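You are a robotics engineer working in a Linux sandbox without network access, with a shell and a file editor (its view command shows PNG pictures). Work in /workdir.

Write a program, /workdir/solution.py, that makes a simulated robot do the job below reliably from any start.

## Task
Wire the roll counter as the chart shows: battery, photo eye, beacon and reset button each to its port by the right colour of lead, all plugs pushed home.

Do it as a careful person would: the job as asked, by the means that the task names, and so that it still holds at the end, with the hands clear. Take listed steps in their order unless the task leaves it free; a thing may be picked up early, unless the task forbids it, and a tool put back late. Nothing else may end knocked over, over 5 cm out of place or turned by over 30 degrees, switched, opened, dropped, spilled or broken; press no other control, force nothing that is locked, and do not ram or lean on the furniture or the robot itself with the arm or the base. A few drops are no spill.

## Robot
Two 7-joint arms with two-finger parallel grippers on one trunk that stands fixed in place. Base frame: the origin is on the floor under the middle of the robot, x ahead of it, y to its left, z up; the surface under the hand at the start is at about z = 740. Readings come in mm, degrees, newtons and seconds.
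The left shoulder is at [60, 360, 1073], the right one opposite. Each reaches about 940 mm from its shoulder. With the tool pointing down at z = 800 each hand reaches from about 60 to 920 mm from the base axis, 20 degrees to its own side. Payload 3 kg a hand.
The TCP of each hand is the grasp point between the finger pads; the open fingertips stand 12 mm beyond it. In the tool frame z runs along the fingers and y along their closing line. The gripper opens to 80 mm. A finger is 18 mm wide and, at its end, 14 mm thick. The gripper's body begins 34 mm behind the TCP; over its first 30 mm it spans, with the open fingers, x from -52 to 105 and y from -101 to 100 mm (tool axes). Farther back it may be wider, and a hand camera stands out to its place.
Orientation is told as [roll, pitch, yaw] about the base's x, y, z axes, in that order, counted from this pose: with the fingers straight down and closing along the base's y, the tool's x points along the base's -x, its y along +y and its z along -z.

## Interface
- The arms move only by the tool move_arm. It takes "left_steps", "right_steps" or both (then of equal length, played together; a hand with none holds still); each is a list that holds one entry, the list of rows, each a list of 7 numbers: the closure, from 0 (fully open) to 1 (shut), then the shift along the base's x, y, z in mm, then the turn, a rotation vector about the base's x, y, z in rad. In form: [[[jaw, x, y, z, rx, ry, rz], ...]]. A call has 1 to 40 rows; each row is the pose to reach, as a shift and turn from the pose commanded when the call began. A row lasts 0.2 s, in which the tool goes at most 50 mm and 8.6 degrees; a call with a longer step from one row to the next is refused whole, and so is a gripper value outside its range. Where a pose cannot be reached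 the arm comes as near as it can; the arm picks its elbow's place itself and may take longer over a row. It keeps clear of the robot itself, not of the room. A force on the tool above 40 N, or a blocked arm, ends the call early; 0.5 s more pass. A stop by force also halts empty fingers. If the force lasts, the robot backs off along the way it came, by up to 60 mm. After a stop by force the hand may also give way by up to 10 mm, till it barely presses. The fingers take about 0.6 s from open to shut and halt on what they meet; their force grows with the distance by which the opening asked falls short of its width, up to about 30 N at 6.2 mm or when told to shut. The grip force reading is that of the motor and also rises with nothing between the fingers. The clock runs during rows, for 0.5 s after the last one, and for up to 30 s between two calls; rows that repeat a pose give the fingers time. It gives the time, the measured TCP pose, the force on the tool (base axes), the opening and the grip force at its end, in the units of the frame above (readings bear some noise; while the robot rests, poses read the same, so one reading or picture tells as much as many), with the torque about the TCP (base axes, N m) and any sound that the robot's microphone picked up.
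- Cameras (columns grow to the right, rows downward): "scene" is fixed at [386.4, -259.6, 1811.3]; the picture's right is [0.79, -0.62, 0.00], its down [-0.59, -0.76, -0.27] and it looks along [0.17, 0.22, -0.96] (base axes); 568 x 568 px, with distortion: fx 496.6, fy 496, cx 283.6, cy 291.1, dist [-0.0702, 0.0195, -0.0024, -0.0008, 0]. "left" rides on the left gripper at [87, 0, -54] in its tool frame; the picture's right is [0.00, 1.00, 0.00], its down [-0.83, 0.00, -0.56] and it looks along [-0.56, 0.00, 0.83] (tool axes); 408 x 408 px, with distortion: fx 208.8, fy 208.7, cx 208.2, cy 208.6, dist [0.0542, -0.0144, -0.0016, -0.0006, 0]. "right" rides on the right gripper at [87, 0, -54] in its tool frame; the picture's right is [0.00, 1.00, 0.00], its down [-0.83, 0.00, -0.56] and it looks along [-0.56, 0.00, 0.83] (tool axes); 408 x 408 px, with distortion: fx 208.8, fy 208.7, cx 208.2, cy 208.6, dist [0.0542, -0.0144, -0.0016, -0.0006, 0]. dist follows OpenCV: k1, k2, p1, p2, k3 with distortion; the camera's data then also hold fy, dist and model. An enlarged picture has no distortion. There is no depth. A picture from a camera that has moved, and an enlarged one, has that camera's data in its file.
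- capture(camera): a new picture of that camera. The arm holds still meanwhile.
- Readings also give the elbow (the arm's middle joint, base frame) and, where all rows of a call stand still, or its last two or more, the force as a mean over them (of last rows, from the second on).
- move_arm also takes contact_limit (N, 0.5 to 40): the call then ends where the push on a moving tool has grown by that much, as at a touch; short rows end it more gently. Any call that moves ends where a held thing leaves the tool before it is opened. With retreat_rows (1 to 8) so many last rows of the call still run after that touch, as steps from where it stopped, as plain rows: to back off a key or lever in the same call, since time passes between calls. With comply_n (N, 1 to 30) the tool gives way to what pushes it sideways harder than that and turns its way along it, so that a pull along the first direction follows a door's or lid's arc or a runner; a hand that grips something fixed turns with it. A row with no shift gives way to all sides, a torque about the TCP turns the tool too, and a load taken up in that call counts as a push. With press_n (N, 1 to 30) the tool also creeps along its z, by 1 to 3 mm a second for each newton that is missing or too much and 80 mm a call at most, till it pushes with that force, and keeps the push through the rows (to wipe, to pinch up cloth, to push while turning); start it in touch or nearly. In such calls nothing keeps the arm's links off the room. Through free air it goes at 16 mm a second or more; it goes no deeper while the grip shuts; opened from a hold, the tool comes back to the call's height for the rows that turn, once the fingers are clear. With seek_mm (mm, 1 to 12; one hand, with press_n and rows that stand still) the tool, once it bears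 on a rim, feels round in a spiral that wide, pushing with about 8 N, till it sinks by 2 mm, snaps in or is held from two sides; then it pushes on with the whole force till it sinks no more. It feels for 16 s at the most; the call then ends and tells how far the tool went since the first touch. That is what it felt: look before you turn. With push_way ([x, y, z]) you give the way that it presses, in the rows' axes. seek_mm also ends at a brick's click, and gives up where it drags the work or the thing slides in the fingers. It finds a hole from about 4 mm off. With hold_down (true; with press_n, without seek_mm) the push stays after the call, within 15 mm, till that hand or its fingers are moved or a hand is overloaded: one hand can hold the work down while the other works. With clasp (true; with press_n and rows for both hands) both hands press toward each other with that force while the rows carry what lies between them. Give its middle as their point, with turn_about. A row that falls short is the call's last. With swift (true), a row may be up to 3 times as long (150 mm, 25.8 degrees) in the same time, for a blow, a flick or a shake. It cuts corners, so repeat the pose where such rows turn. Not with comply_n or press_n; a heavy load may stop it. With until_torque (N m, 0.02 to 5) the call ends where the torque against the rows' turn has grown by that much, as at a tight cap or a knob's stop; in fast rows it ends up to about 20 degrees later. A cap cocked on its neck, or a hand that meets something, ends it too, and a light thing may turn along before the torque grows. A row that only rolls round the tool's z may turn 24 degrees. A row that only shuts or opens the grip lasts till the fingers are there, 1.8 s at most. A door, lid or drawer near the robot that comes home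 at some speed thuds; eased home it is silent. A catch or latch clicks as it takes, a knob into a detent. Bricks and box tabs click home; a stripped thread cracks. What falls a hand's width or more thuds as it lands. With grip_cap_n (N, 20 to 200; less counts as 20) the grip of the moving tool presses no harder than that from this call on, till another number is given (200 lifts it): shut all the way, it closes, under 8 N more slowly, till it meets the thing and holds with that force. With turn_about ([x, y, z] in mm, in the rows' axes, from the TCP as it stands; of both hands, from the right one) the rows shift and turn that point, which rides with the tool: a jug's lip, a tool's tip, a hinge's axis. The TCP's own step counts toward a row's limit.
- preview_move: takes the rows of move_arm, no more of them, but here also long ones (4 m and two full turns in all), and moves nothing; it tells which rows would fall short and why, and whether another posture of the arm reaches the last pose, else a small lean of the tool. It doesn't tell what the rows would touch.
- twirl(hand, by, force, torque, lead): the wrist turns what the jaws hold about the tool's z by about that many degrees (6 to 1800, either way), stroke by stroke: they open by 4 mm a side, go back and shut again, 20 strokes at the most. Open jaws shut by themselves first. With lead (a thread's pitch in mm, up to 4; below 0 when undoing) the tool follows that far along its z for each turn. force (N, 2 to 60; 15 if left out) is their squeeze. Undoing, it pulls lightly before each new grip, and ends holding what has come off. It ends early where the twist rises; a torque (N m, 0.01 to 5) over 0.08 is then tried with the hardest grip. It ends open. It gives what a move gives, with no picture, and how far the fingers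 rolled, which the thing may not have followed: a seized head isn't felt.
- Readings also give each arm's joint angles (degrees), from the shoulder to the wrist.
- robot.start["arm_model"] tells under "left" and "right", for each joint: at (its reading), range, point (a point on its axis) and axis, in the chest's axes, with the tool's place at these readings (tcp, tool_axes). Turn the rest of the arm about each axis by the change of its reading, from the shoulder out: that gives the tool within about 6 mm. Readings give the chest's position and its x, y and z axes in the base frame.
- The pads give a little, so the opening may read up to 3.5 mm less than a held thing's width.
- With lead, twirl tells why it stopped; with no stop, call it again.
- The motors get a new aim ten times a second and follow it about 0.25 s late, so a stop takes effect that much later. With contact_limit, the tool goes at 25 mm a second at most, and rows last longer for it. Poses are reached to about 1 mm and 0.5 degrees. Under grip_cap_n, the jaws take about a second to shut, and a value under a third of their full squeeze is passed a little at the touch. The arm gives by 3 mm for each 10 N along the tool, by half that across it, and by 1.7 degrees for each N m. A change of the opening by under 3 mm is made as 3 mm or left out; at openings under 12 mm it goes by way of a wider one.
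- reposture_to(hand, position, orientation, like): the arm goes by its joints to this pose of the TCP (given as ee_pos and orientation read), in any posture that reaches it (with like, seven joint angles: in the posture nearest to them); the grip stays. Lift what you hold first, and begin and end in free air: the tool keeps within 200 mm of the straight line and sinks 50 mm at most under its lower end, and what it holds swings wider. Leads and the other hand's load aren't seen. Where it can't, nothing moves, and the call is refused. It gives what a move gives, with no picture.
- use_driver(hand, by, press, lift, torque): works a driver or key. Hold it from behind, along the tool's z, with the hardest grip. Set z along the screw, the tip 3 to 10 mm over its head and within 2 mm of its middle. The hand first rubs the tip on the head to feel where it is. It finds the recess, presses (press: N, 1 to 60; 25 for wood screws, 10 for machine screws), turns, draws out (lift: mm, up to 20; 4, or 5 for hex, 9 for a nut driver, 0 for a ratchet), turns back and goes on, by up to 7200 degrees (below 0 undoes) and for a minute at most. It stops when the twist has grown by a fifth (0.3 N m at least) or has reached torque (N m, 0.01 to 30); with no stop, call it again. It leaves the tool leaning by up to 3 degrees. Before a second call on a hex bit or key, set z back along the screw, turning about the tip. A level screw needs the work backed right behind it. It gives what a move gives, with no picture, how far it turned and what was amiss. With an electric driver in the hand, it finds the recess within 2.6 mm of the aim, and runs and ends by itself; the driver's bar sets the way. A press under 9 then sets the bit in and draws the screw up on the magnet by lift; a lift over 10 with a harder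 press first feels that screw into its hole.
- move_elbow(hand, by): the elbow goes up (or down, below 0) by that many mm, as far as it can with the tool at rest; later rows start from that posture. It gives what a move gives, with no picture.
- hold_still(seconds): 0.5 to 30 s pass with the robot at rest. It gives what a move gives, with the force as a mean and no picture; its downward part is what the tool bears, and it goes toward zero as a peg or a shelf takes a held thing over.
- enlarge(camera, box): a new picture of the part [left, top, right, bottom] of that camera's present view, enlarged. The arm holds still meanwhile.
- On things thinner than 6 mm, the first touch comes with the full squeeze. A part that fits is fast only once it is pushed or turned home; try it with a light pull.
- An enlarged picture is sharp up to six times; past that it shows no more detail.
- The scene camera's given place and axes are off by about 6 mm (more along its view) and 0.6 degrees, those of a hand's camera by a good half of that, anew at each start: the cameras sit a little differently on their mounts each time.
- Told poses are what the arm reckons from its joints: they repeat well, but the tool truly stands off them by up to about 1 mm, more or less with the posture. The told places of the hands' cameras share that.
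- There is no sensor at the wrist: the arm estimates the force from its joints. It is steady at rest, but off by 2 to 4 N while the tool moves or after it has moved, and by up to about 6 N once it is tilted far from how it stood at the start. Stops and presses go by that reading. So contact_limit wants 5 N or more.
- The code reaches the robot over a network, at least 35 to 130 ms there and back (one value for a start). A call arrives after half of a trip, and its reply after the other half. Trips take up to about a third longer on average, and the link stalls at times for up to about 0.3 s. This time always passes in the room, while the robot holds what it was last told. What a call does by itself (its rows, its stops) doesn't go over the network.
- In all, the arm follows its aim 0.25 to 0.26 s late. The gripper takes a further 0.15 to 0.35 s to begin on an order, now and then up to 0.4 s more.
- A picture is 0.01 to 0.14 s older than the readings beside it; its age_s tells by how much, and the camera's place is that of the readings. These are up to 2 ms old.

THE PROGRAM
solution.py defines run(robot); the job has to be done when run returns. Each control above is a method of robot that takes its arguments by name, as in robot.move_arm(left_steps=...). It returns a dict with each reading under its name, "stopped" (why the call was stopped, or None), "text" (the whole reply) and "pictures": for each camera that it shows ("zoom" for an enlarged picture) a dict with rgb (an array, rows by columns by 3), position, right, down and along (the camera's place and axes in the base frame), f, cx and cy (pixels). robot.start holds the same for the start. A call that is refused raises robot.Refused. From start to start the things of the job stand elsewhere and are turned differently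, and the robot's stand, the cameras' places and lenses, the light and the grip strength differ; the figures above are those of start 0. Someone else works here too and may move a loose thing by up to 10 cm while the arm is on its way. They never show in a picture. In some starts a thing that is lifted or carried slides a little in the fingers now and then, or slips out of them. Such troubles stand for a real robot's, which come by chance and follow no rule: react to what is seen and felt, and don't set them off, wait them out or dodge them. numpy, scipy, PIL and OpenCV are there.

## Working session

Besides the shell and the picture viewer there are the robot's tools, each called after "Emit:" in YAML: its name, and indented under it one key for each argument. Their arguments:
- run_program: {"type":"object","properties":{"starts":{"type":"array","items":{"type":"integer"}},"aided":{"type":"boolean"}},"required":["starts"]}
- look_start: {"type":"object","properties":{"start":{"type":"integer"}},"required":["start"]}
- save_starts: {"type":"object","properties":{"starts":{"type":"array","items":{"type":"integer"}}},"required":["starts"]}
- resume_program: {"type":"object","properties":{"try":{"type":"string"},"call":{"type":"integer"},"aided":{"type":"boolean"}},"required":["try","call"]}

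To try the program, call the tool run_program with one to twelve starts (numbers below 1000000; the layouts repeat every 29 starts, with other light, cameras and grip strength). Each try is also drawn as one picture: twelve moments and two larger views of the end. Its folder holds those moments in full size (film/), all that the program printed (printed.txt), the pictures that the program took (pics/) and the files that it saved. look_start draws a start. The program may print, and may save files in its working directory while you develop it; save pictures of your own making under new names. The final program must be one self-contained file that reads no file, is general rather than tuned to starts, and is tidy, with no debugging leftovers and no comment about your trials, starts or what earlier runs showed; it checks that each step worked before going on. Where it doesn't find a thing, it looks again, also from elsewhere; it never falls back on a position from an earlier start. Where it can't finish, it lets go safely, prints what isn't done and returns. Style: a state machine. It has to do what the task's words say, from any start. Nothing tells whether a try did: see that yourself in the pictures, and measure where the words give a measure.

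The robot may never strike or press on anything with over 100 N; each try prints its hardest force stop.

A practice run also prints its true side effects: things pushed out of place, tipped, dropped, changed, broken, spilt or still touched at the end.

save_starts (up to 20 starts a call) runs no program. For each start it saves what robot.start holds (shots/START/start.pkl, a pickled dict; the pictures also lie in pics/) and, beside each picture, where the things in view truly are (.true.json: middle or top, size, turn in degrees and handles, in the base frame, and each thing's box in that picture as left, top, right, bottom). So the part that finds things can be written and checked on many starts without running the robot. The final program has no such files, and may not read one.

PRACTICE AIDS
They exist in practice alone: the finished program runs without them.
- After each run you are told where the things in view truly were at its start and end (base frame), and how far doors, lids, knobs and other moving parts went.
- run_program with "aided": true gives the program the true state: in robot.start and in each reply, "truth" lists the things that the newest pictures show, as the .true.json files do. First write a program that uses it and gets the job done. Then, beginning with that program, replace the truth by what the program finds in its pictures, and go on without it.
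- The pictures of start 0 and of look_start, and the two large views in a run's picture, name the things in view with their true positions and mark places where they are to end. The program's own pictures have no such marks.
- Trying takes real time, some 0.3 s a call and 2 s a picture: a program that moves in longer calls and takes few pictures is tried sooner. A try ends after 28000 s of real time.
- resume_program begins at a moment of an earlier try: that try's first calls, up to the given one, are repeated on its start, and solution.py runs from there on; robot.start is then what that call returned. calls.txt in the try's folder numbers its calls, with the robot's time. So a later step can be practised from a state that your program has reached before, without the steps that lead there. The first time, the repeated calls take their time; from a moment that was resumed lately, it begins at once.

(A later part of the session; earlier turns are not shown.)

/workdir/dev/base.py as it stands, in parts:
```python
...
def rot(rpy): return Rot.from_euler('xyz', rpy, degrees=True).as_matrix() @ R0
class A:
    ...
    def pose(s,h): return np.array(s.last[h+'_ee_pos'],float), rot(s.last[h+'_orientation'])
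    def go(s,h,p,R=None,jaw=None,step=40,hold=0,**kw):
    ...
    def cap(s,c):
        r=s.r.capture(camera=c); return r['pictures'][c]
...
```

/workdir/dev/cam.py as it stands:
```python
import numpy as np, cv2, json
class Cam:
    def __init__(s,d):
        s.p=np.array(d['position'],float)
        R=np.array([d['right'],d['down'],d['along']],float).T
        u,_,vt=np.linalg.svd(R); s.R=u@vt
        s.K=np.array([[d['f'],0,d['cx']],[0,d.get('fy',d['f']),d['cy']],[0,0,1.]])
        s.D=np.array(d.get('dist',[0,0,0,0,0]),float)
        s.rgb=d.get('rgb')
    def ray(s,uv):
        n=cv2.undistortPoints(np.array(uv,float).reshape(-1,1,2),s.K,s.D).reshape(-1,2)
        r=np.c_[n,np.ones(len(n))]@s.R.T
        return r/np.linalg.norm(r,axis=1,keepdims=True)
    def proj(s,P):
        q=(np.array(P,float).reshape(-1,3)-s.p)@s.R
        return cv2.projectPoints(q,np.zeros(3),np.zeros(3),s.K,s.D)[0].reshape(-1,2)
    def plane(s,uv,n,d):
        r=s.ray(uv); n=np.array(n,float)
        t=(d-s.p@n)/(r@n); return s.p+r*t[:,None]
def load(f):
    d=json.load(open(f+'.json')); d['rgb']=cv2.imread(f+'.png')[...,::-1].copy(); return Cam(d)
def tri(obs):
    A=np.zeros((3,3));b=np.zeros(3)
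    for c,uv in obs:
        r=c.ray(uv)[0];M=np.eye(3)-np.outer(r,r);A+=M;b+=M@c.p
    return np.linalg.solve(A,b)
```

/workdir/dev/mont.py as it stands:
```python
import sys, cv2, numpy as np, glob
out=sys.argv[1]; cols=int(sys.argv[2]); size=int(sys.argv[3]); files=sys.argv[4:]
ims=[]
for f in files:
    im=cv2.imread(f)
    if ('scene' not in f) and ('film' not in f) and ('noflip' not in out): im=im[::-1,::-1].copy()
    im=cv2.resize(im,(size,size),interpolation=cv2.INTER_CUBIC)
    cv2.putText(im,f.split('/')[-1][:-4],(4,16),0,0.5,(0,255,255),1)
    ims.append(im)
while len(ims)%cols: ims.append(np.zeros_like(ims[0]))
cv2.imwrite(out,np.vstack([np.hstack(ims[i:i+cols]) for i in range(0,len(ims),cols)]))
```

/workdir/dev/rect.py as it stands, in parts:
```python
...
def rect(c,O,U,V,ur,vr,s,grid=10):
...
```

```bash
cd /workdir && grep -v -E "^(left_|chest|\[\{|right_elbow|right_joint|right joints)" runs/006_start0/printed.txt | cut -c1-300; python3 dev/mont.py view/a.png 4 408 $(ls runs/006_start0/pics/*.png | grep -v 000_)
```

```text
list
left go [660.  60. 900.] -> [660.6, 60.1, 900.6] [0.1, -30.1, -90.1] F [1.1, 1.1, 4.4] w 80.2 t 3.2 None []
left go [660.  60. 820.] -> [660.1, 60.1, 835.4] [0.2, -30.0, -90.2] F [-4.5, 2.0, 7.1] w 79.4 t 4.3 stopped in row 2 (left hand): the force on the tool passed its limit at 40 N (the readings are from after the stop); the commanded pose is now the measured one []
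right go [ 728.  -403.2  875. ] -> [727.5, -402.1, 876.1] [0.3, -24.9, -4.1] F [-0.5, 0.4, -0.4] w 31.9 t 6.9 None []
right go [ 728.  -403.2  775. ] -> [728.5, -402.9, 775.4] [0.2, -25.0, -4.2] F [-0.6, 2.7, -0.2] w 31.9 t 8.1 None []
right go [ 728.  -403.2  755. ] -> [727.3, -403.1, 755.6] [0.2, -25.0, -4.2] F [0.1, 1.0, 1.3] w 31.9 t 9.5 None []
right go [ 728.  -403.2  755. ] -> [727.2, -403.2, 755.6] [0.2, -25.0, -4.2] F [0.1, 0.8, 1.3] w 12.5 t 11.1 None []
time: 11.1
right_ee_pos: [727.2, -403.2, 755.6]
right_orientation: [0.2, -25.0, -4.2]
right_contact_force: [0.1, 0.8, 1.3]
right_mean force: [0.09, 0.9, 1.32]
right_torque: [-0.06, 0.2, 0.09]
right_width: 12.5
right_grip_force: 30.5
stops so far: 1, the hardest at 40 N
right go [ 728.  -403.2  815. ] -> [727.6, -403.0, 814.2] [0.2, -24.9, -4.2] F [0.0, 1.8, -1.2] w 12.5 t 12.1 None []
right go [ 640. -330.  830.] -> [640.0, -329.6, 830.2] [0.0, -25.0, -0.2] F [-0.1, 0.4, 0.1] w 12.5 t 13.6 None []
right go [ 647.7 -142.4  807.7] -> [647.8, -143.4, 807.5] [-0.1, -25.0, -0.2] F [-2.7, -0.6, -0.7] w 12.5 t 15.2 None []
right go [ 668.7 -142.4  787.7] -> [668.1, -141.5, 787.8] [0.0, -25.0, -0.2] F [-0.9, 2.8, 0.1] w 12.5 t 16.1 None []
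right go [ 677.7 -142.4  787.7] -> [671.8, -142.2, 786.8] [0.0, -25.0, -0.2] F [0.3, 2.1, 0.4] w 12.5 t 17.3 stopped in row 1 (right hand): the force on the tool changed by as much as was asked; the commanded pose now lies on the row's line, as far along as the tool got []
time: 17.3
right_ee_pos: [671.8, -142.2, 786.8]
right_orientation: [0.0, -25.0, -0.2]
right_contact_force: [0.3, 2.1, 0.4]
right_torque: [-0.22, 0.25, 0.1]
right_width: 12.5
right_grip_force: 29.7
stops so far: 1, the hardest at 40 N
stopped in row 1 (right hand): the force on the tool changed by as much as was asked; the commanded pose now lies on the row's line, as far along as the tool got
time: 21.3
right_ee_pos: [685.4, -142.9, 787.9]
right_orientation: [-0.5, -23.7, 0.0]
right_contact_force: [-4.1, 1.5, 1.2]
right_mean force: [-9.78, 0.7, 2.03]
right_torque: [-0.17, -0.02, 0.13]
right_width: 12.5
right_grip_force: 30.3
the right tool went since the first touch: [10.1, -0.1, 0.3]
heard: snap
stops so far: 1, the hardest at 40 N
stopped in row 5 (right hand): it sank and bears again, or is held from two sides; the commanded pose is now the measured one
right go [ 685.4 -142.9  787.9] -> [685.4, -142.9, 787.9] [-0.5, -23.7, -0.1] F [-2.5, 1.3, 1.0] w 23.6 t 22.9 None []
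time: 22.9
right_ee_pos: [685.4, -142.9, 787.9]
right_orientation: [-0.5, -23.7, -0.1]
right_contact_force: [-2.5, 1.3, 1.0]
right_mean force: [-2.75, 1.4, 0.95]
right_torque: [-0.18, -0.03, 0.09]
right_width: 23.6
right_grip_force: 0.0
stops so far: 1, the hardest at 40 N
right go [ 675.4 -142.9  847.9] -> [675.7, -142.3, 847.3] [-0.5, -23.7, 0.0] F [-1.0, 1.0, 0.0] w 23.6 t 24.0 None []
right go [ 550. -300. 1000.] -> [551.1, -299.5, 999.6] [-0.1, 0.0, -0.2] F [-0.9, 0.7, 0.3] w 80.2 t 26.8 None []
```

View /workdir/view/a.png

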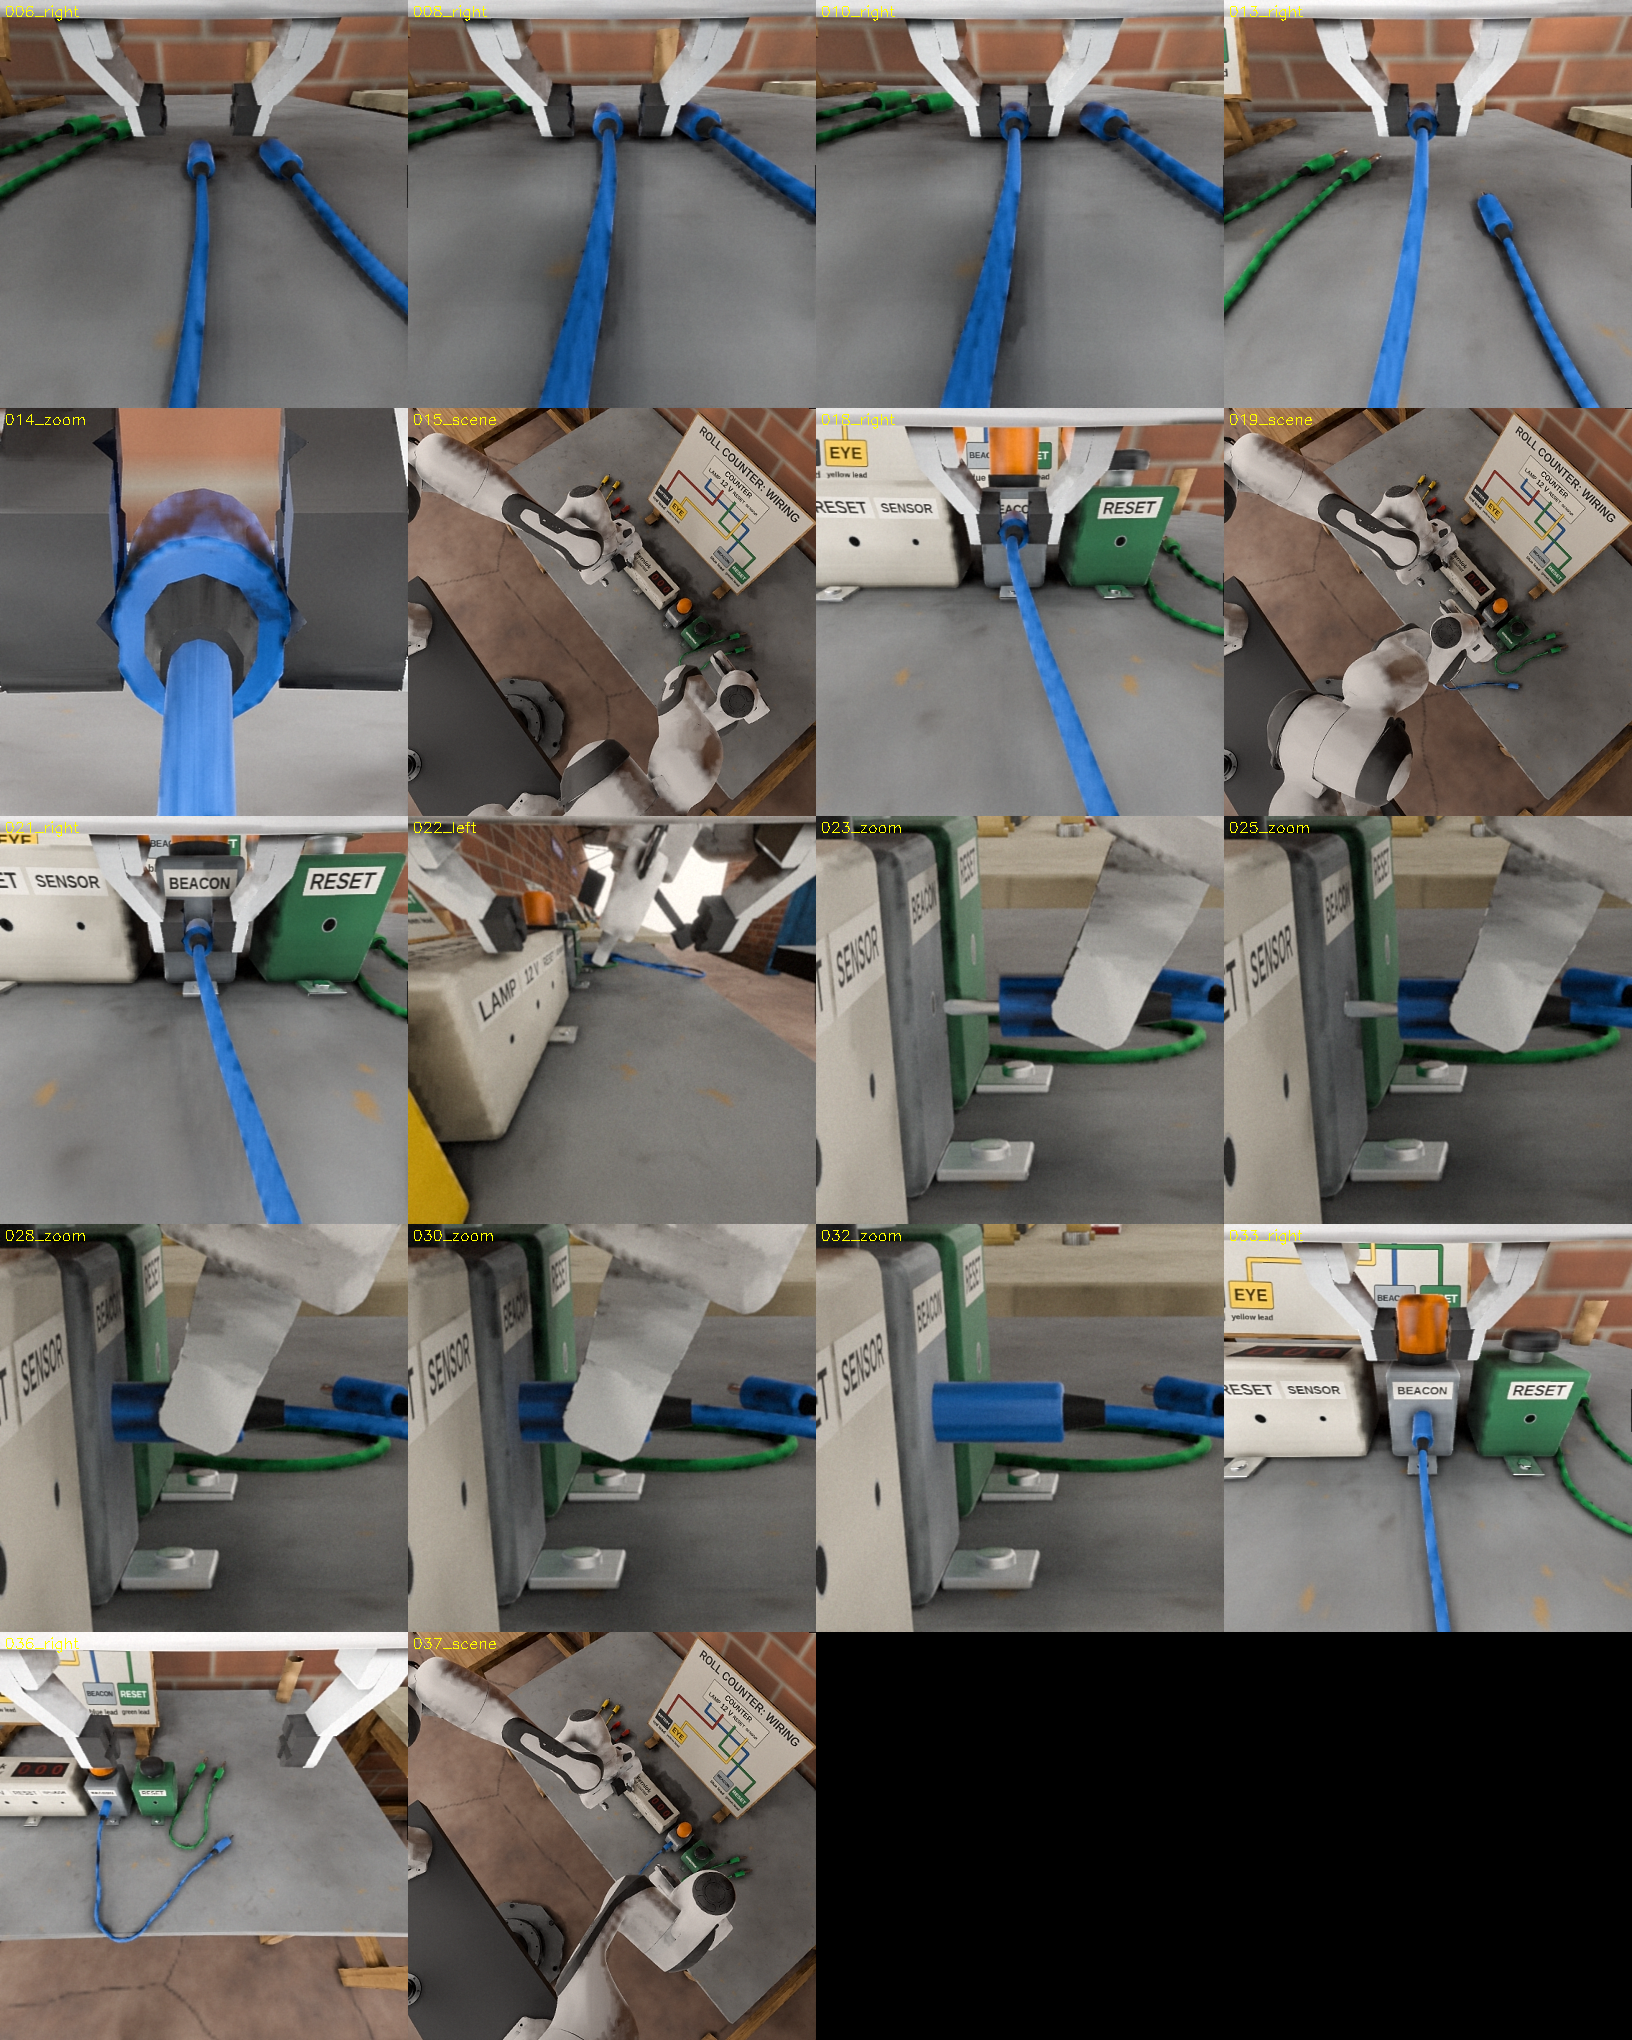

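```bash
cd /workdir
cat > dev/row0.py <<'EOF'
import sys; sys.path.insert(0,'dev')
from cam import *
import pickle
def classes(rgb):
    f=cv2.GaussianBlur(rgb.astype(np.float32)/255,(0,0),0.8)
    hsv=cv2.cvtColor(f,cv2.COLOR_RGB2HSV); H,S,V=hsv[...,0],hsv[...,1],hsv[...,2]
    def hue(c,w): return np.abs((H-c+180)%360-180)<w
    return dict(yellow=hue(47,10)&(S>.55)&(V>.25),orange=hue(28,10)&(S>.7)&(V>.45),green=hue(140,28)&(S>.35)&(V>.1))
def grid(a,b,h): return np.array(np.meshgrid(a,b,h)).reshape(3,-1).T.astype(float)
PTS=dict(yellow=np.r_[grid([5,18],[123,143,163],[76]),grid([0],[123,143,163],[8,25,50])],
  green=np.r_[grid([4,58],[-197,-249],[76]),grid([0],[-197,-223,-249],[8,25,50])],
  orange=np.r_[grid([22,33,44],[-154,-143,-132],[120]),grid([16],[-150,-136],[95,110])])
def score(cams,maps,poses):
    c,s=np.cos(poses[:,2]),np.sin(poses[:,2]); tot=np.zeros(len(poses))
    for cam,m in zip(cams,maps):
        for k,P in PTS.items():
            X=poses[:,0,None]+c[:,None]*P[:,0]-s[:,None]*P[:,1]; Y=poses[:,1,None]+s[:,None]*P[:,0]+c[:,None]*P[:,1]
            q=(np.stack([X,Y,740+P[:,2]+0*X],-1)-cam.p)@cam.R
            x,y=q[...,0]/q[...,2],q[...,1]/q[...,2]; r2=np.minimum(x*x+y*y,3); g=1+cam.D[0]*r2+cam.D[1]*r2*r2
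            u=(cam.K[0,0]*x*g+cam.K[0,2]).astype(np.float32); v=(cam.K[1,1]*y*g+cam.K[1,2]).astype(np.float32)
            tot+=cv2.remap(m[k],u,v,cv2.INTER_LINEAR).mean(1)
    return tot
def find(cams):
    maps=[{k:cv2.GaussianBlur(v.astype(np.float32),(0,0),2) for k,v in classes(c.rgb).items()} for c in cams]
    P=grid(np.arange(560,900,12),np.arange(-200,200,12),np.radians(np.arange(-20,21,3)))
    sc=score(cams,maps,P); b=P[sc.argmax()]
    P=b+grid(np.arange(-12,13,2),np.arange(-12,13,2),np.radians(np.arange(-3,3.1,.5)))
    sc=score(cams,maps,P); return P[sc.argmax()],sc.max()
if __name__=='__main__':
    out={}
    for s in range(29):
        d=pickle.load(open(f'shots/{s}/start.pkl','rb'))
        cams=[Cam(p) for p in d['pictures'].values()]
        b,sc=find(cams); out[s]=b
        T={}
        for c in ['scene','left','right']:
            for t in json.load(open(f'shots/{s}/pics/000_{c}.true.json'))['things']: T[(t['name'],tuple(t['centre']))]=t
        R=np.array([[np.cos(b[2]),np.sin(b[2])],[-np.sin(b[2]),np.cos(b[2])]])
        o=[]
        for k,t in sorted(T.items()):
            if 'plug' in k[0]:
                q=R@(np.array(t['centre'][:2])-b[:2]); o.append(f"{k[0][0]}({q[0]:.0f},{q[1]:.0f};{t['yaw']+90-np.degrees(b[2]):.0f})")
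        print(s,b[:2],round(np.degrees(b[2]),1),round(sc,1),' '.join(o))
    pickle.dump(out,open('dev/rows.pkl','wb'))
EOF
time python3 dev/row0.py
```

```text
0 [710.  -2.] -0.5 5.4 b(30,-446;-4) b(33,-402;-4) g(121,-346;-22) g(138,-305;-22) r(135,302;6) r(140,258;6) y(163,395;22) y(178,355;22)
1 [ 720. -104.] -2.0 4.5 b(93,-430;-30) b(115,-392;-30) g(205,-264;39) g(233,-298;39) r(115,300;12) r(124,256;12) y(70,415;-11) y(78,458;-11)
2 [714.  96.] -1.0 4.1 b(184,-306;29) b(206,-344;29) g(-12,-333;-34) g(12,-297;-34) r(137,340;16) r(149,299;16) y(-49,475;32) y(-26,439;32)
3 [712.  -2.] -0.5 5.9 b(196,-320;34) b(220,-357;34) g(113,-377;2) g(113,-333;2) r(-41,300;-16) r(-29,342;-16) y(26,414;-4) y(30,457;-4)
4 [716. -48.] 0.0 4.2 b(-42,-460;1) b(-42,-416;1) g(-8,-337;-1) g(-7,-293;-1) r(157,225;-31) r(180,262;-31) y(157,362;24) y(174,322;24)
5 [710.  -6.] -0.5 3.8 b(173,-408;8) b(180,-450;8) g(82,-324;-4) g(85,-280;-4) r(-14,350;26) r(4,310;26) y(96,364;-26) y(115,403;-26)
6 [726.  46.] -1.5 4.0 b(176,-409;14) b(186,-451;14) g(98,-369;0) g(98,-325;0) r(183,301;22) r(199,261;22) y(85,477;34) y(108,441;34)
7 [724.  -4.] -1.5 3.1 b(82,-440;-26) b(100,-400;-26) g(-26,-302;4) g(-24,-347;4) r(139,291;18) r(153,249;18) y(-27,434;16) y(-14,393;16)
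8 [ 708. -100.] -0.5 5.1 b(110,-468;-8) b(117,-424;-8) g(101,-295;14) g(112,-337;14) r(-58,320;-30) r(-36,357;-30) y(82,434;-12) y(91,477;-12)
9 [728.  -2.] 1.0 4.0 b(142,-404;32) b(164,-441;32) g(153,-279;-31) g(176,-241;-31) r(113,338;3) r(115,294;3) y(184,434;10) y(191,391;10)
10 [724.   2.] 2.0 3.8 b(106,-439;27) b(125,-478;27) g(-34,-354;-32) g(-11,-317;-32) r(40,346;11) r(49,303;11) y(128,353;22) y(144,312;22)
11 [750.  44.] -1.5 5.0 b(187,-382;14) b(197,-425;14) g(121,-284;22) g(138,-325;22) r(20,356;2) r(22,312;2) y(54,407;-32) y(77,444;-32)
12 [718. -50.] 1.5 3.5 b(120,-385;16) b(132,-428;16) g(96,-303;-30) g(118,-264;-30) r(-54,338;6) r(-49,294;6) y(192,345;-26) y(211,385;-26)
13 [720.  50.] -2.5 4.1 b(9,-433;34) b(33,-470;34) g(178,-296;-24) g(195,-255;-24) r(-22,305;-24) r(-5,346;-24) y(136,278;-4) y(139,321;-4)
14 [ 710. -100.] -0.5 4.9 b(1,-432;-28) b(21,-394;-28) g(177,-278;24) g(195,-319;24) r(-20,354;22) r(-3,313;22) y(138,285;-24) y(155,325;-24)
15 [ 722. -100.] 1.5 4.1 b(150,-395;-2) b(158,-353;-4) g(131,-269;18) g(143,-311;18) r(-32,304;-30) r(-10,342;-30) y(173,401;34) y(198,365;34)
16 [712.  48.] -0.5 3.8 b(-6,-373;8) b(1,-417;8) g(95,-276;26) g(115,-316;26) r(118,319;0) r(119,363;2) y(43,451;40) y(69,411;38)
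17 [714. 102.] 0.0 5.3 b(193,-362;11) b(202,-405;11) g(8,-304;6) g(13,-347;6) r(141,377;6) r(145,333;6) y(-21,417;-5) y(-17,460;-5)
18 [716. -90.] 3.0 3.4 b(26,-482;-4) b(29,-438;-4) g(136,-269;-26) g(155,-230;-26) r(80,280;-9) r(86,323;-9) y(167,315;8) y(172,271;8)
19 [716.   2.] -1.0 5.3 b(155,-257;21) b(169,-299;21) g(72,-315;35) g(89,-347;32) r(162,272;-12) r(172,315;-12) y(101,430;0) y(101,474;0)
20 [714.   0.] 0.5 6.3 b(197,-343;34) b(221,-379;34) g(96,-336;10) g(104,-379;10) r(-64,262;-24) r(-46,301;-24) y(114,378;-2) y(117,422;-2)
21 [716.  -4.] -3.0 3.5 b(185,-333;-20) b(200,-291;-20) g(37,-309;10) g(45,-353;10) r(171,297;-10) r(177,340;-10) y(-26,452;35) y(-1,416;35)
22 [718.  -8.] -0.5 4.0 b(-64,-458;1) b(-64,-414;1) g(140,-324;38) g(168,-359;38) r(-76,246;-20) r(-61,287;-20) y(77,295;-6) y(82,339;-6)
23 [716.  48.] -0.5 4.4 b(197,-300;-10) b(204,-257;-10) g(-49,-337;-2) g(-47,-293;-2) r(-3,371;6) r(1,328;6) y(118,374;-4) y(121,418;-4)
24 [708.  -2.] 0.0 5.9 b(36,-454;-2) b(37,-410;-2) g(148,-338;-35) g(173,-302;-35) r(157,294;28) r(178,256;28) y(78,473;34) y(102,436;34)
25 [714.  48.] -0.5 4.0 b(36,-399;12) b(45,-442;12) g(70,-296;38) g(101,-330;36) r(127,289;-20) r(142,330;-20) y(62,409;-18) y(77,451;-18)
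26 [712. -52.] -0.5 5.0 b(7,-408;8) b(12,-451;8) g(-52,-334;-28) g(-31,-295;-28) r(114,319;34) r(139,282;34) y(32,427;30) y(55,389;30)
27 [ 714. -104.] -0.5 5.0 b(145,-438;-12) b(150,-396;-10) g(108,-340;-10) g(137,-309;-10) r(-69,297;-34) r(-50,335;-30) y(-6,403;-14) y(7,436;-12)
28 [708. -56.] -0.5 4.0 b(33,-464;-2) b(35,-420;-2) g(199,-266;-26) g(218,-226;-26) r(-38,351;20) r(-24,309;20) y(-1,428;-30) y(21,466;-30)
real	0m3.272s
user	0m2.995s
sys	0m0.429s
```

```bash
cd /workdir && cat >> dev/base.py <<'EOF'
def U(deg): return np.array([np.cos(np.radians(deg)),np.sin(np.radians(deg)),0])
PIN=dict(red=10,yellow=14,blue=14,green=30)
def plugs(robot,col):
    r=robot.capture(camera='scene'); out=[]
    for t in r['truth']:
        if t['name']==col+' plug':
            out.append((np.array(t['centre'])+U(t['yaw']+90)*(20-PIN[col]/2),t['yaw']+90)); print('   T',col,t['centre'],t['yaw']+90,t['tilt'])
    return out
def brief(L,h):
    print('   ',[l for l in L['text'].split('\n') if 'heard' in l or 'went' in l or 'stopped' in l],L[h+'_ee_pos'],L[h+'_orientation'])
def pick(a,h,sh,yaw):
    G=sh-24*U(yaw)+[0,0,8]; R=rot([0,-25,yaw])
    a.go(h,G+[0,0,130],R,jaw=0.6); a.go(h,G+[0,0,15],R); a.go(h,G,R,contact_limit=8); a.go(h,G,R,jaw=1,hold=1)
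    a.go(h,G+[0,0,80],R)
def insert(a,h,b,col,y0=0):
    S=np.array([711,b+y0,780.]); R=rot([0,-25,0]); T=S+[-24,0,8]
    a.go(h,T+[-PIN[col]-25,0,45],R); a.go(h,T+[-PIN[col]-5,0,0],R)
    a.go(h,T+[-PIN[col]+4,0,0],R,contact_limit=6)
    L=a.r.move_arm(**{h+'_steps':[[[1,0,0,0,0,0,0]]*5]},press_n=22,seek_mm=4,push_way=[1,0,0]); brief(L,h); a.last=L; a.cmd[h]=a.pose(h)
    a.go(h,a.cmd[h][0],jaw=0.7,hold=1); a.go(h,a.cmd[h][0]+[-10,0,90])
EOF
cat dev/base.py > solution.py; cat >> solution.py <<'EOF'
def run(robot):
    a=A(robot)
    a.go('left',[600,100,950]); a.go('left',[560,350,1000],rot([0,0,0]))
    r=robot.preview_move(right_steps=[[[0,300,0,-200,0,0,0],[0,400,0,-240,0,0,0],[0,500,0,-240,0,0,0]]]); print(r)
    r=robot.preview_move(right_steps=[[[0,100,0,-200,0,0,0]]]); print(r)
    P=plugs(robot,'blue'); sh,yaw=min(P,key=lambda p:p[0][2])
    pick(a,'right',sh,yaw)
    a.go('right',[620,-200,840],rot([0,-25,-20])); a.cap('left')
    a.go('right',[620,-60,840],rot([0,-25,0])); a.cap('left');a.cap('right')
    insert(a,'right',66,'blue')
    a.go('right',[600,-40,1000],rot([0,0,0]),jaw=0); a.cap('right')
    a.go('right',[500,-100,900],rot([0,-20,20])); a.cap('right')
    a.go('right',[560,-300,900],rot([0,-20,70])); a.cap('right')
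EOF
```

```text
(no output)
```

Emit:
resume_program:
  try: "runs/006_start0"
  call: 31
  aided: true

```text
start 0: the program ran to its end; ended at 58 s after 27 calls; force stops 1, the hardest at 40 N; side effects: none; picture: runs/007_start0/film.png
truly, at the start (base frame, mm): blue lead middle [622.0, -419.0, 743.0]; blue plug middle [739.0, -404.0, 747.0], turned -94.0 degrees; blue plug middle [736.0, -448.0, 747.0], turned -94.0 degrees; red lead middle [738.0, 289.0, 744.0]; red plug middle [848.0, 299.0, 747.0], turned -85.0 degrees; red plug middle [852.0, 255.0, 747.0], turned -85.0 degrees; green lead middle [719.0, -290.0, 743.0]; green plug middle [845.0, -308.0, 747.0], turned -112.0 degrees; green plug middle [828.0, -349.0, 747.0], turned -112.0 degrees; yellow lead middle [775.0, 331.0, 743.0]; yellow plug middle [876.0, 392.0, 747.0], turned -69.0 degrees; yellow plug middle [891.0, 351.0, 747.0], turned -69.0 degrees
truly, at the end (base frame, mm): blue lead middle [610.0, -38.0, 769.0]; blue plug middle [697.0, -143.0, 780.0], turned -90.0 degrees; blue plug middle [697.0, 67.0, 780.0], turned -90.0 degrees; red lead middle [738.0, 289.0, 744.0]; red plug middle [848.0, 299.0, 747.0], turned -85.0 degrees; red plug middle [852.0, 255.0, 747.0], turned -85.0 degrees; green lead middle [719.0, -290.0, 743.0]; green plug middle [845.0, -308.0, 747.0], turned -112.0 degrees; green plug middle [828.0, -349.0, 747.0], turned -112.0 degrees; yellow lead middle [775.0, 331.0, 743.0]; yellow plug middle [876.0, 392.0, 747.0], turned -69.0 degrees; yellow plug middle [891.0, 351.0, 747.0], turned -69.0 degrees
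e': [775.0, 331.0, 743.0], 'corners': [[702.0, 327.0, 742.0], [717.0, 284.0, 742.0], [868.0, 343.0, 747.0], [852.0, 384.0, 747.0]], 'top_z': 747.0}, {'name': 'yellow plug', 'centre': [876.0, 392.0, 747.0], 'size': [14.0, 14.0, 54.0], 'yaw': -69.0, 'tilt': 90, 'foot_top_z': [740.0, 754.0]}, {'name': 'yellow plug', 'centre': [891.0, 351.0, 747.0], 'size': [14.0, 14.0, 54.0], 'yaw': -69.0, 'tilt': 90, 'foot_top_z': [740.0, 754.0]}], 'pictures': {}}
   T blue [697.0, -143.0, 780.0] 0.0 90
   T blue [644.0, -341.0, 747.0] -48.0 90
right go [ 636.6 -332.8  885. ] -> [635.7, -333.9, 885.5] [0.0, -25.0, -47.8] F [0.7, 3.5, 1.6] w 31.9 t 34.6 None []
right go [ 636.6 -332.8  770. ] -> [636.0, -333.6, 770.8] [0.0, -25.0, -47.9] F [-0.4, 3.2, 2.4] w 31.9 t 35.7 None []
right go [ 636.6 -332.8  755. ] -> [635.4, -333.8, 755.2] [-0.1, -25.0, -47.8] F [-0.9, 3.9, 2.1] w 31.9 t 36.9 None []
right go [ 636.6 -332.8  755. ] -> [636.0, -332.7, 755.1] [-0.1, -25.0, -47.8] F [-0.6, 3.4, 2.4] w 12.5 t 39.0 None []
right go [ 636.6 -332.8  835. ] -> [635.7, -334.1, 834.5] [-0.1, -24.9, -47.8] F [1.8, 3.3, 0.6] w 12.5 t 40.0 None []
right go [ 620. -200.  840.] -> [619.6, -200.3, 840.8] [0.0, -25.1, -19.9] F [-1.9, 2.6, 0.4] w 12.5 t 41.3 None []
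right go [620. -60. 840.] -> [619.2, -60.6, 840.2] [0.1, -25.2, -0.2] F [0.5, 1.6, 1.8] w 12.5 t 42.8 None []
right go [648.  66. 833.] -> [647.4, 65.7, 833.1] [0.0, -25.0, 0.2] F [1.6, 0.8, 0.8] w 12.5 t 44.2 None []
right go [668.  66. 788.] -> [667.5, 65.2, 789.1] [0.1, -25.1, 0.2] F [-0.6, 0.6, 0.8] w 12.5 t 45.2 None []
right go [677.  66. 788.] -> [675.3, 66.9, 787.8] [0.1, -24.9, 0.3] F [-4.7, 4.2, 0.3] w 12.5 t 46.1 None []
    ['the right tool went since the first touch: [9.9, 0.6, 0.1]', 'heard: snap', 'stopped in row 5 (right hand): it sank and bears again, or is held from two sides; the commanded pose is now the measured one'] [686.4, 67.5, 788.0] [-1.0, -24.0, -0.1]
right go [686.4  67.5 788. ] -> [686.4, 67.5, 788.0] [-1.0, -24.0, -0.1] F [-3.0, 2.4, -0.1] w 23.6 t 51.0 None []
right go [676.4  67.5 878. ] -> [676.6, 67.4, 876.6] [-1.0, -24.0, -0.1] F [-0.7, 1.3, 0.3] w 23.6 t 52.2 None []
right go [ 600.  -40. 1000.] -> [599.4, -39.6, 998.8] [0.1, 0.0, 0.1] F [1.4, 0.4, 0.5] w 80.2 t 53.8 None []
right go [ 500. -100.  900.] -> [499.5, -99.7, 899.6] [-0.1, -20.0, 20.3] F [0.0, 0.3, 1.2] w 80.2 t 55.4 None []
right go [ 560. -300.  900.] -> [559.8, -300.0, 900.1] [0.0, -20.3, 70.1] F [0.0, -0.1, 0.9] w 80.2 t 57.5 None []
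```

```bash
cd /workdir; R=$(ls -d runs/* | tail -1); echo $R; python3 dev/mont.py view/a.png 4 408 $(ls $R/pics/*.png | tail -7)
```

```text
runs/007_start0
```

View /workdir/view/a.png

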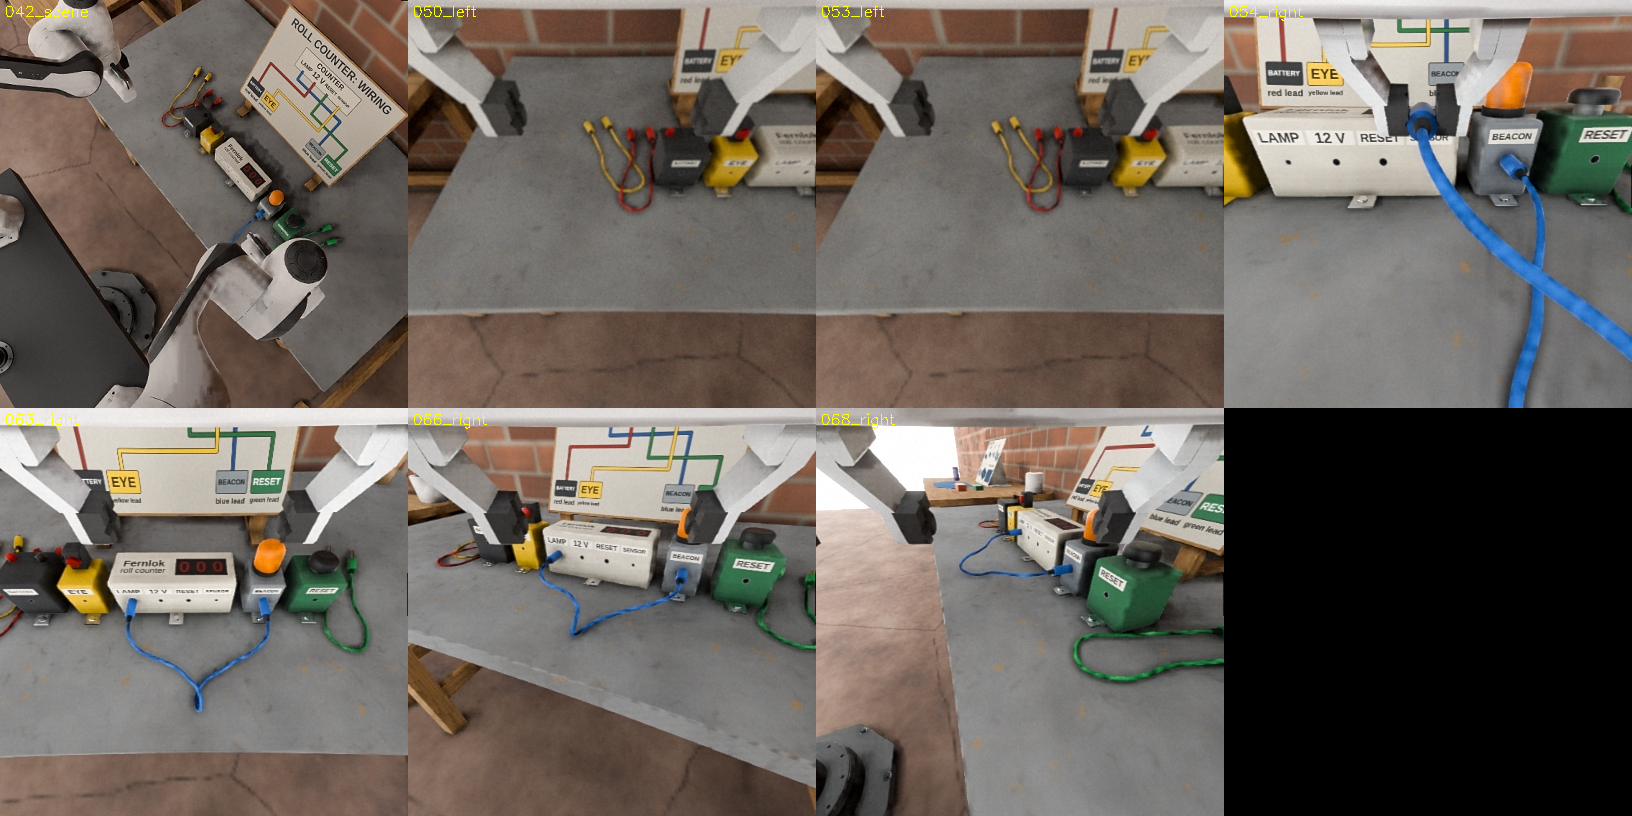

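```bash
cd /workdir && grep -A6 -i "preview\|short\|reach" runs/007_start0/printed.txt | cut -c1-700 | head -12
cat >> dev/base.py <<'EOF'
def go2(a,tg,jaw=0):
    n=1; D={}
    for h,(p,R) in tg.items():
        p0,R0_=a.cmd[h]; rv=Rot.from_matrix(R@R0_.T).as_rotvec(); D[h]=np.r_[np.array(p)-p0,rv]
        n=max(n,int(np.ceil(np.linalg.norm(D[h][:3])/48)),int(np.ceil(np.linalg.norm(rv)/.145)))
    kw={h+'_steps':[[[jaw,*map(float,D[h]*min(k,n)/n)] for k in range(1,n+2)]] for h in tg}
    a.last=L=a.r.move_arm(**kw)
    for h,(p,R) in tg.items():
        a.cmd[h]=(np.array(p,float),R); print(h,np.round(p),L[h+'_ee_pos'],L[h+'_orientation'],L['stopped'],L['time'])
EOF
(cat dev/base.py; sed -e '/^import sys/d' -e '/^from cam/d' -e '/^if __name__/,$d' <(cat dev/cam.py dev/row0.py)) > solution.py; cat >> solution.py <<'EOF'
def run(robot):
    a=A(robot)
    b,sc=find([Cam(p) for p in robot.start['pictures'].values()]); print('row',b,sc)
    def view(av,bv,h,pitch,yaw,same=False):
        go2(a,{hd:([b[0]+av,b[1]+s*bv,740+h],rot([0,pitch,yaw*(1 if same else s)])) for hd,s in (('left',1),('right',-1))})
        a.cap('left'); a.cap('right')
    view(-90,190,170,5,20)
    view(-80,160,100,-25,0)
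    view(-70,170,110,-20,-35)
    view(-110,330,250,0,0)
    view(50,400,230,-5,0)
EOF
```

```text
{'stopped': None, 'text': 'right hand would fall short: row 2, 3 (row 2: the arm is stretched; short by 97.0 mm and 0.0 degrees; no clear posture reaches the last pose from here)', 'right hand would fall short': 'row 2, 3 (row 2: the arm is stretched; short by 97.0 mm and 0.0 degrees; no clear posture reaches the last pose from here)', 'truth': [{'name': 'blue lead', 'centre': [572.0, -207.0, 752.0], 'corners': [[506.0, -214.0, 742.0], [627.0, -323.0, 747.0], [672.0, -143.0, 780.0], [524.0, -162.0, 747.0]], 'top_z': 780.0}, {'name': 'blue plug', 'centre': [697.0, -143.0, 780.0], 'size': [14.0, 14.0, 54.0], 'yaw': -90.0, 'tilt': 90, 'foot_top_z': [773.0, 787.0]}, {'name': 'blue plug', 'centre
{'stopped': None, 'text': 'every row is in reach', 'every row is in reach': '', 'truth': [{'name': 'blue lead', 'centre': [572.0, -207.0, 752.0], 'corners': [[506.0, -214.0, 742.0], [627.0, -323.0, 747.0], [672.0, -143.0, 780.0], [524.0, -162.0, 747.0]], 'top_z': 780.0}, {'name': 'blue plug', 'centre': [697.0, -143.0, 780.0], 'size': [14.0, 14.0, 54.0], 'yaw': -90.0, 'tilt': 90, 'foot_top_z': [773.0, 787.0]}, {'name': 'blue plug', 'centre': [644.0, -341.0, 747.0], 'size': [14.0, 14.0, 54.0], 'yaw': -138.0, 'tilt': 90, 'foot_top_z': [740.0, 755.0]}, {'name': 'red lead', 'centre': [738.0, 289.0, 744.0], 'corners': [[664.0, 286.0, 742.0], [829.0, 253.0, 747.0], [825.0, 297.0, 747.0], [667.0, 32
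   T blue [697.0, -143.0, 780.0] 0.0 90
   T blue [644.0, -341.0, 747.0] -48.0 90
right go [ 636.6 -332.8  885. ] -> [635.7, -333.9, 885.5] [0.0, -25.0, -47.8] F [0.7, 3.5, 1.6] w 31.9 t 34.6 None []
right go [ 636.6 -332.8  770. ] -> [636.0, -333.6, 770.8] [0.0, -25.0, -47.9] F [-0.4, 3.2, 2.4] w 31.9 t 35.7 None []
right go [ 636.6 -332.8  755. ] -> [635.4, -333.8, 755.2] [-0.1, -25.0, -47.8] F [-0.9, 3.9, 2.1] w 31.9 t 36.9 None []
right go [ 636.6 -332.8  755. ] -> [636.0, -332.7, 755.1] [-0.1, -25.0, -47.8] F [-0.6, 3.4, 2.4] w 12.5 t 39.0 None []
```

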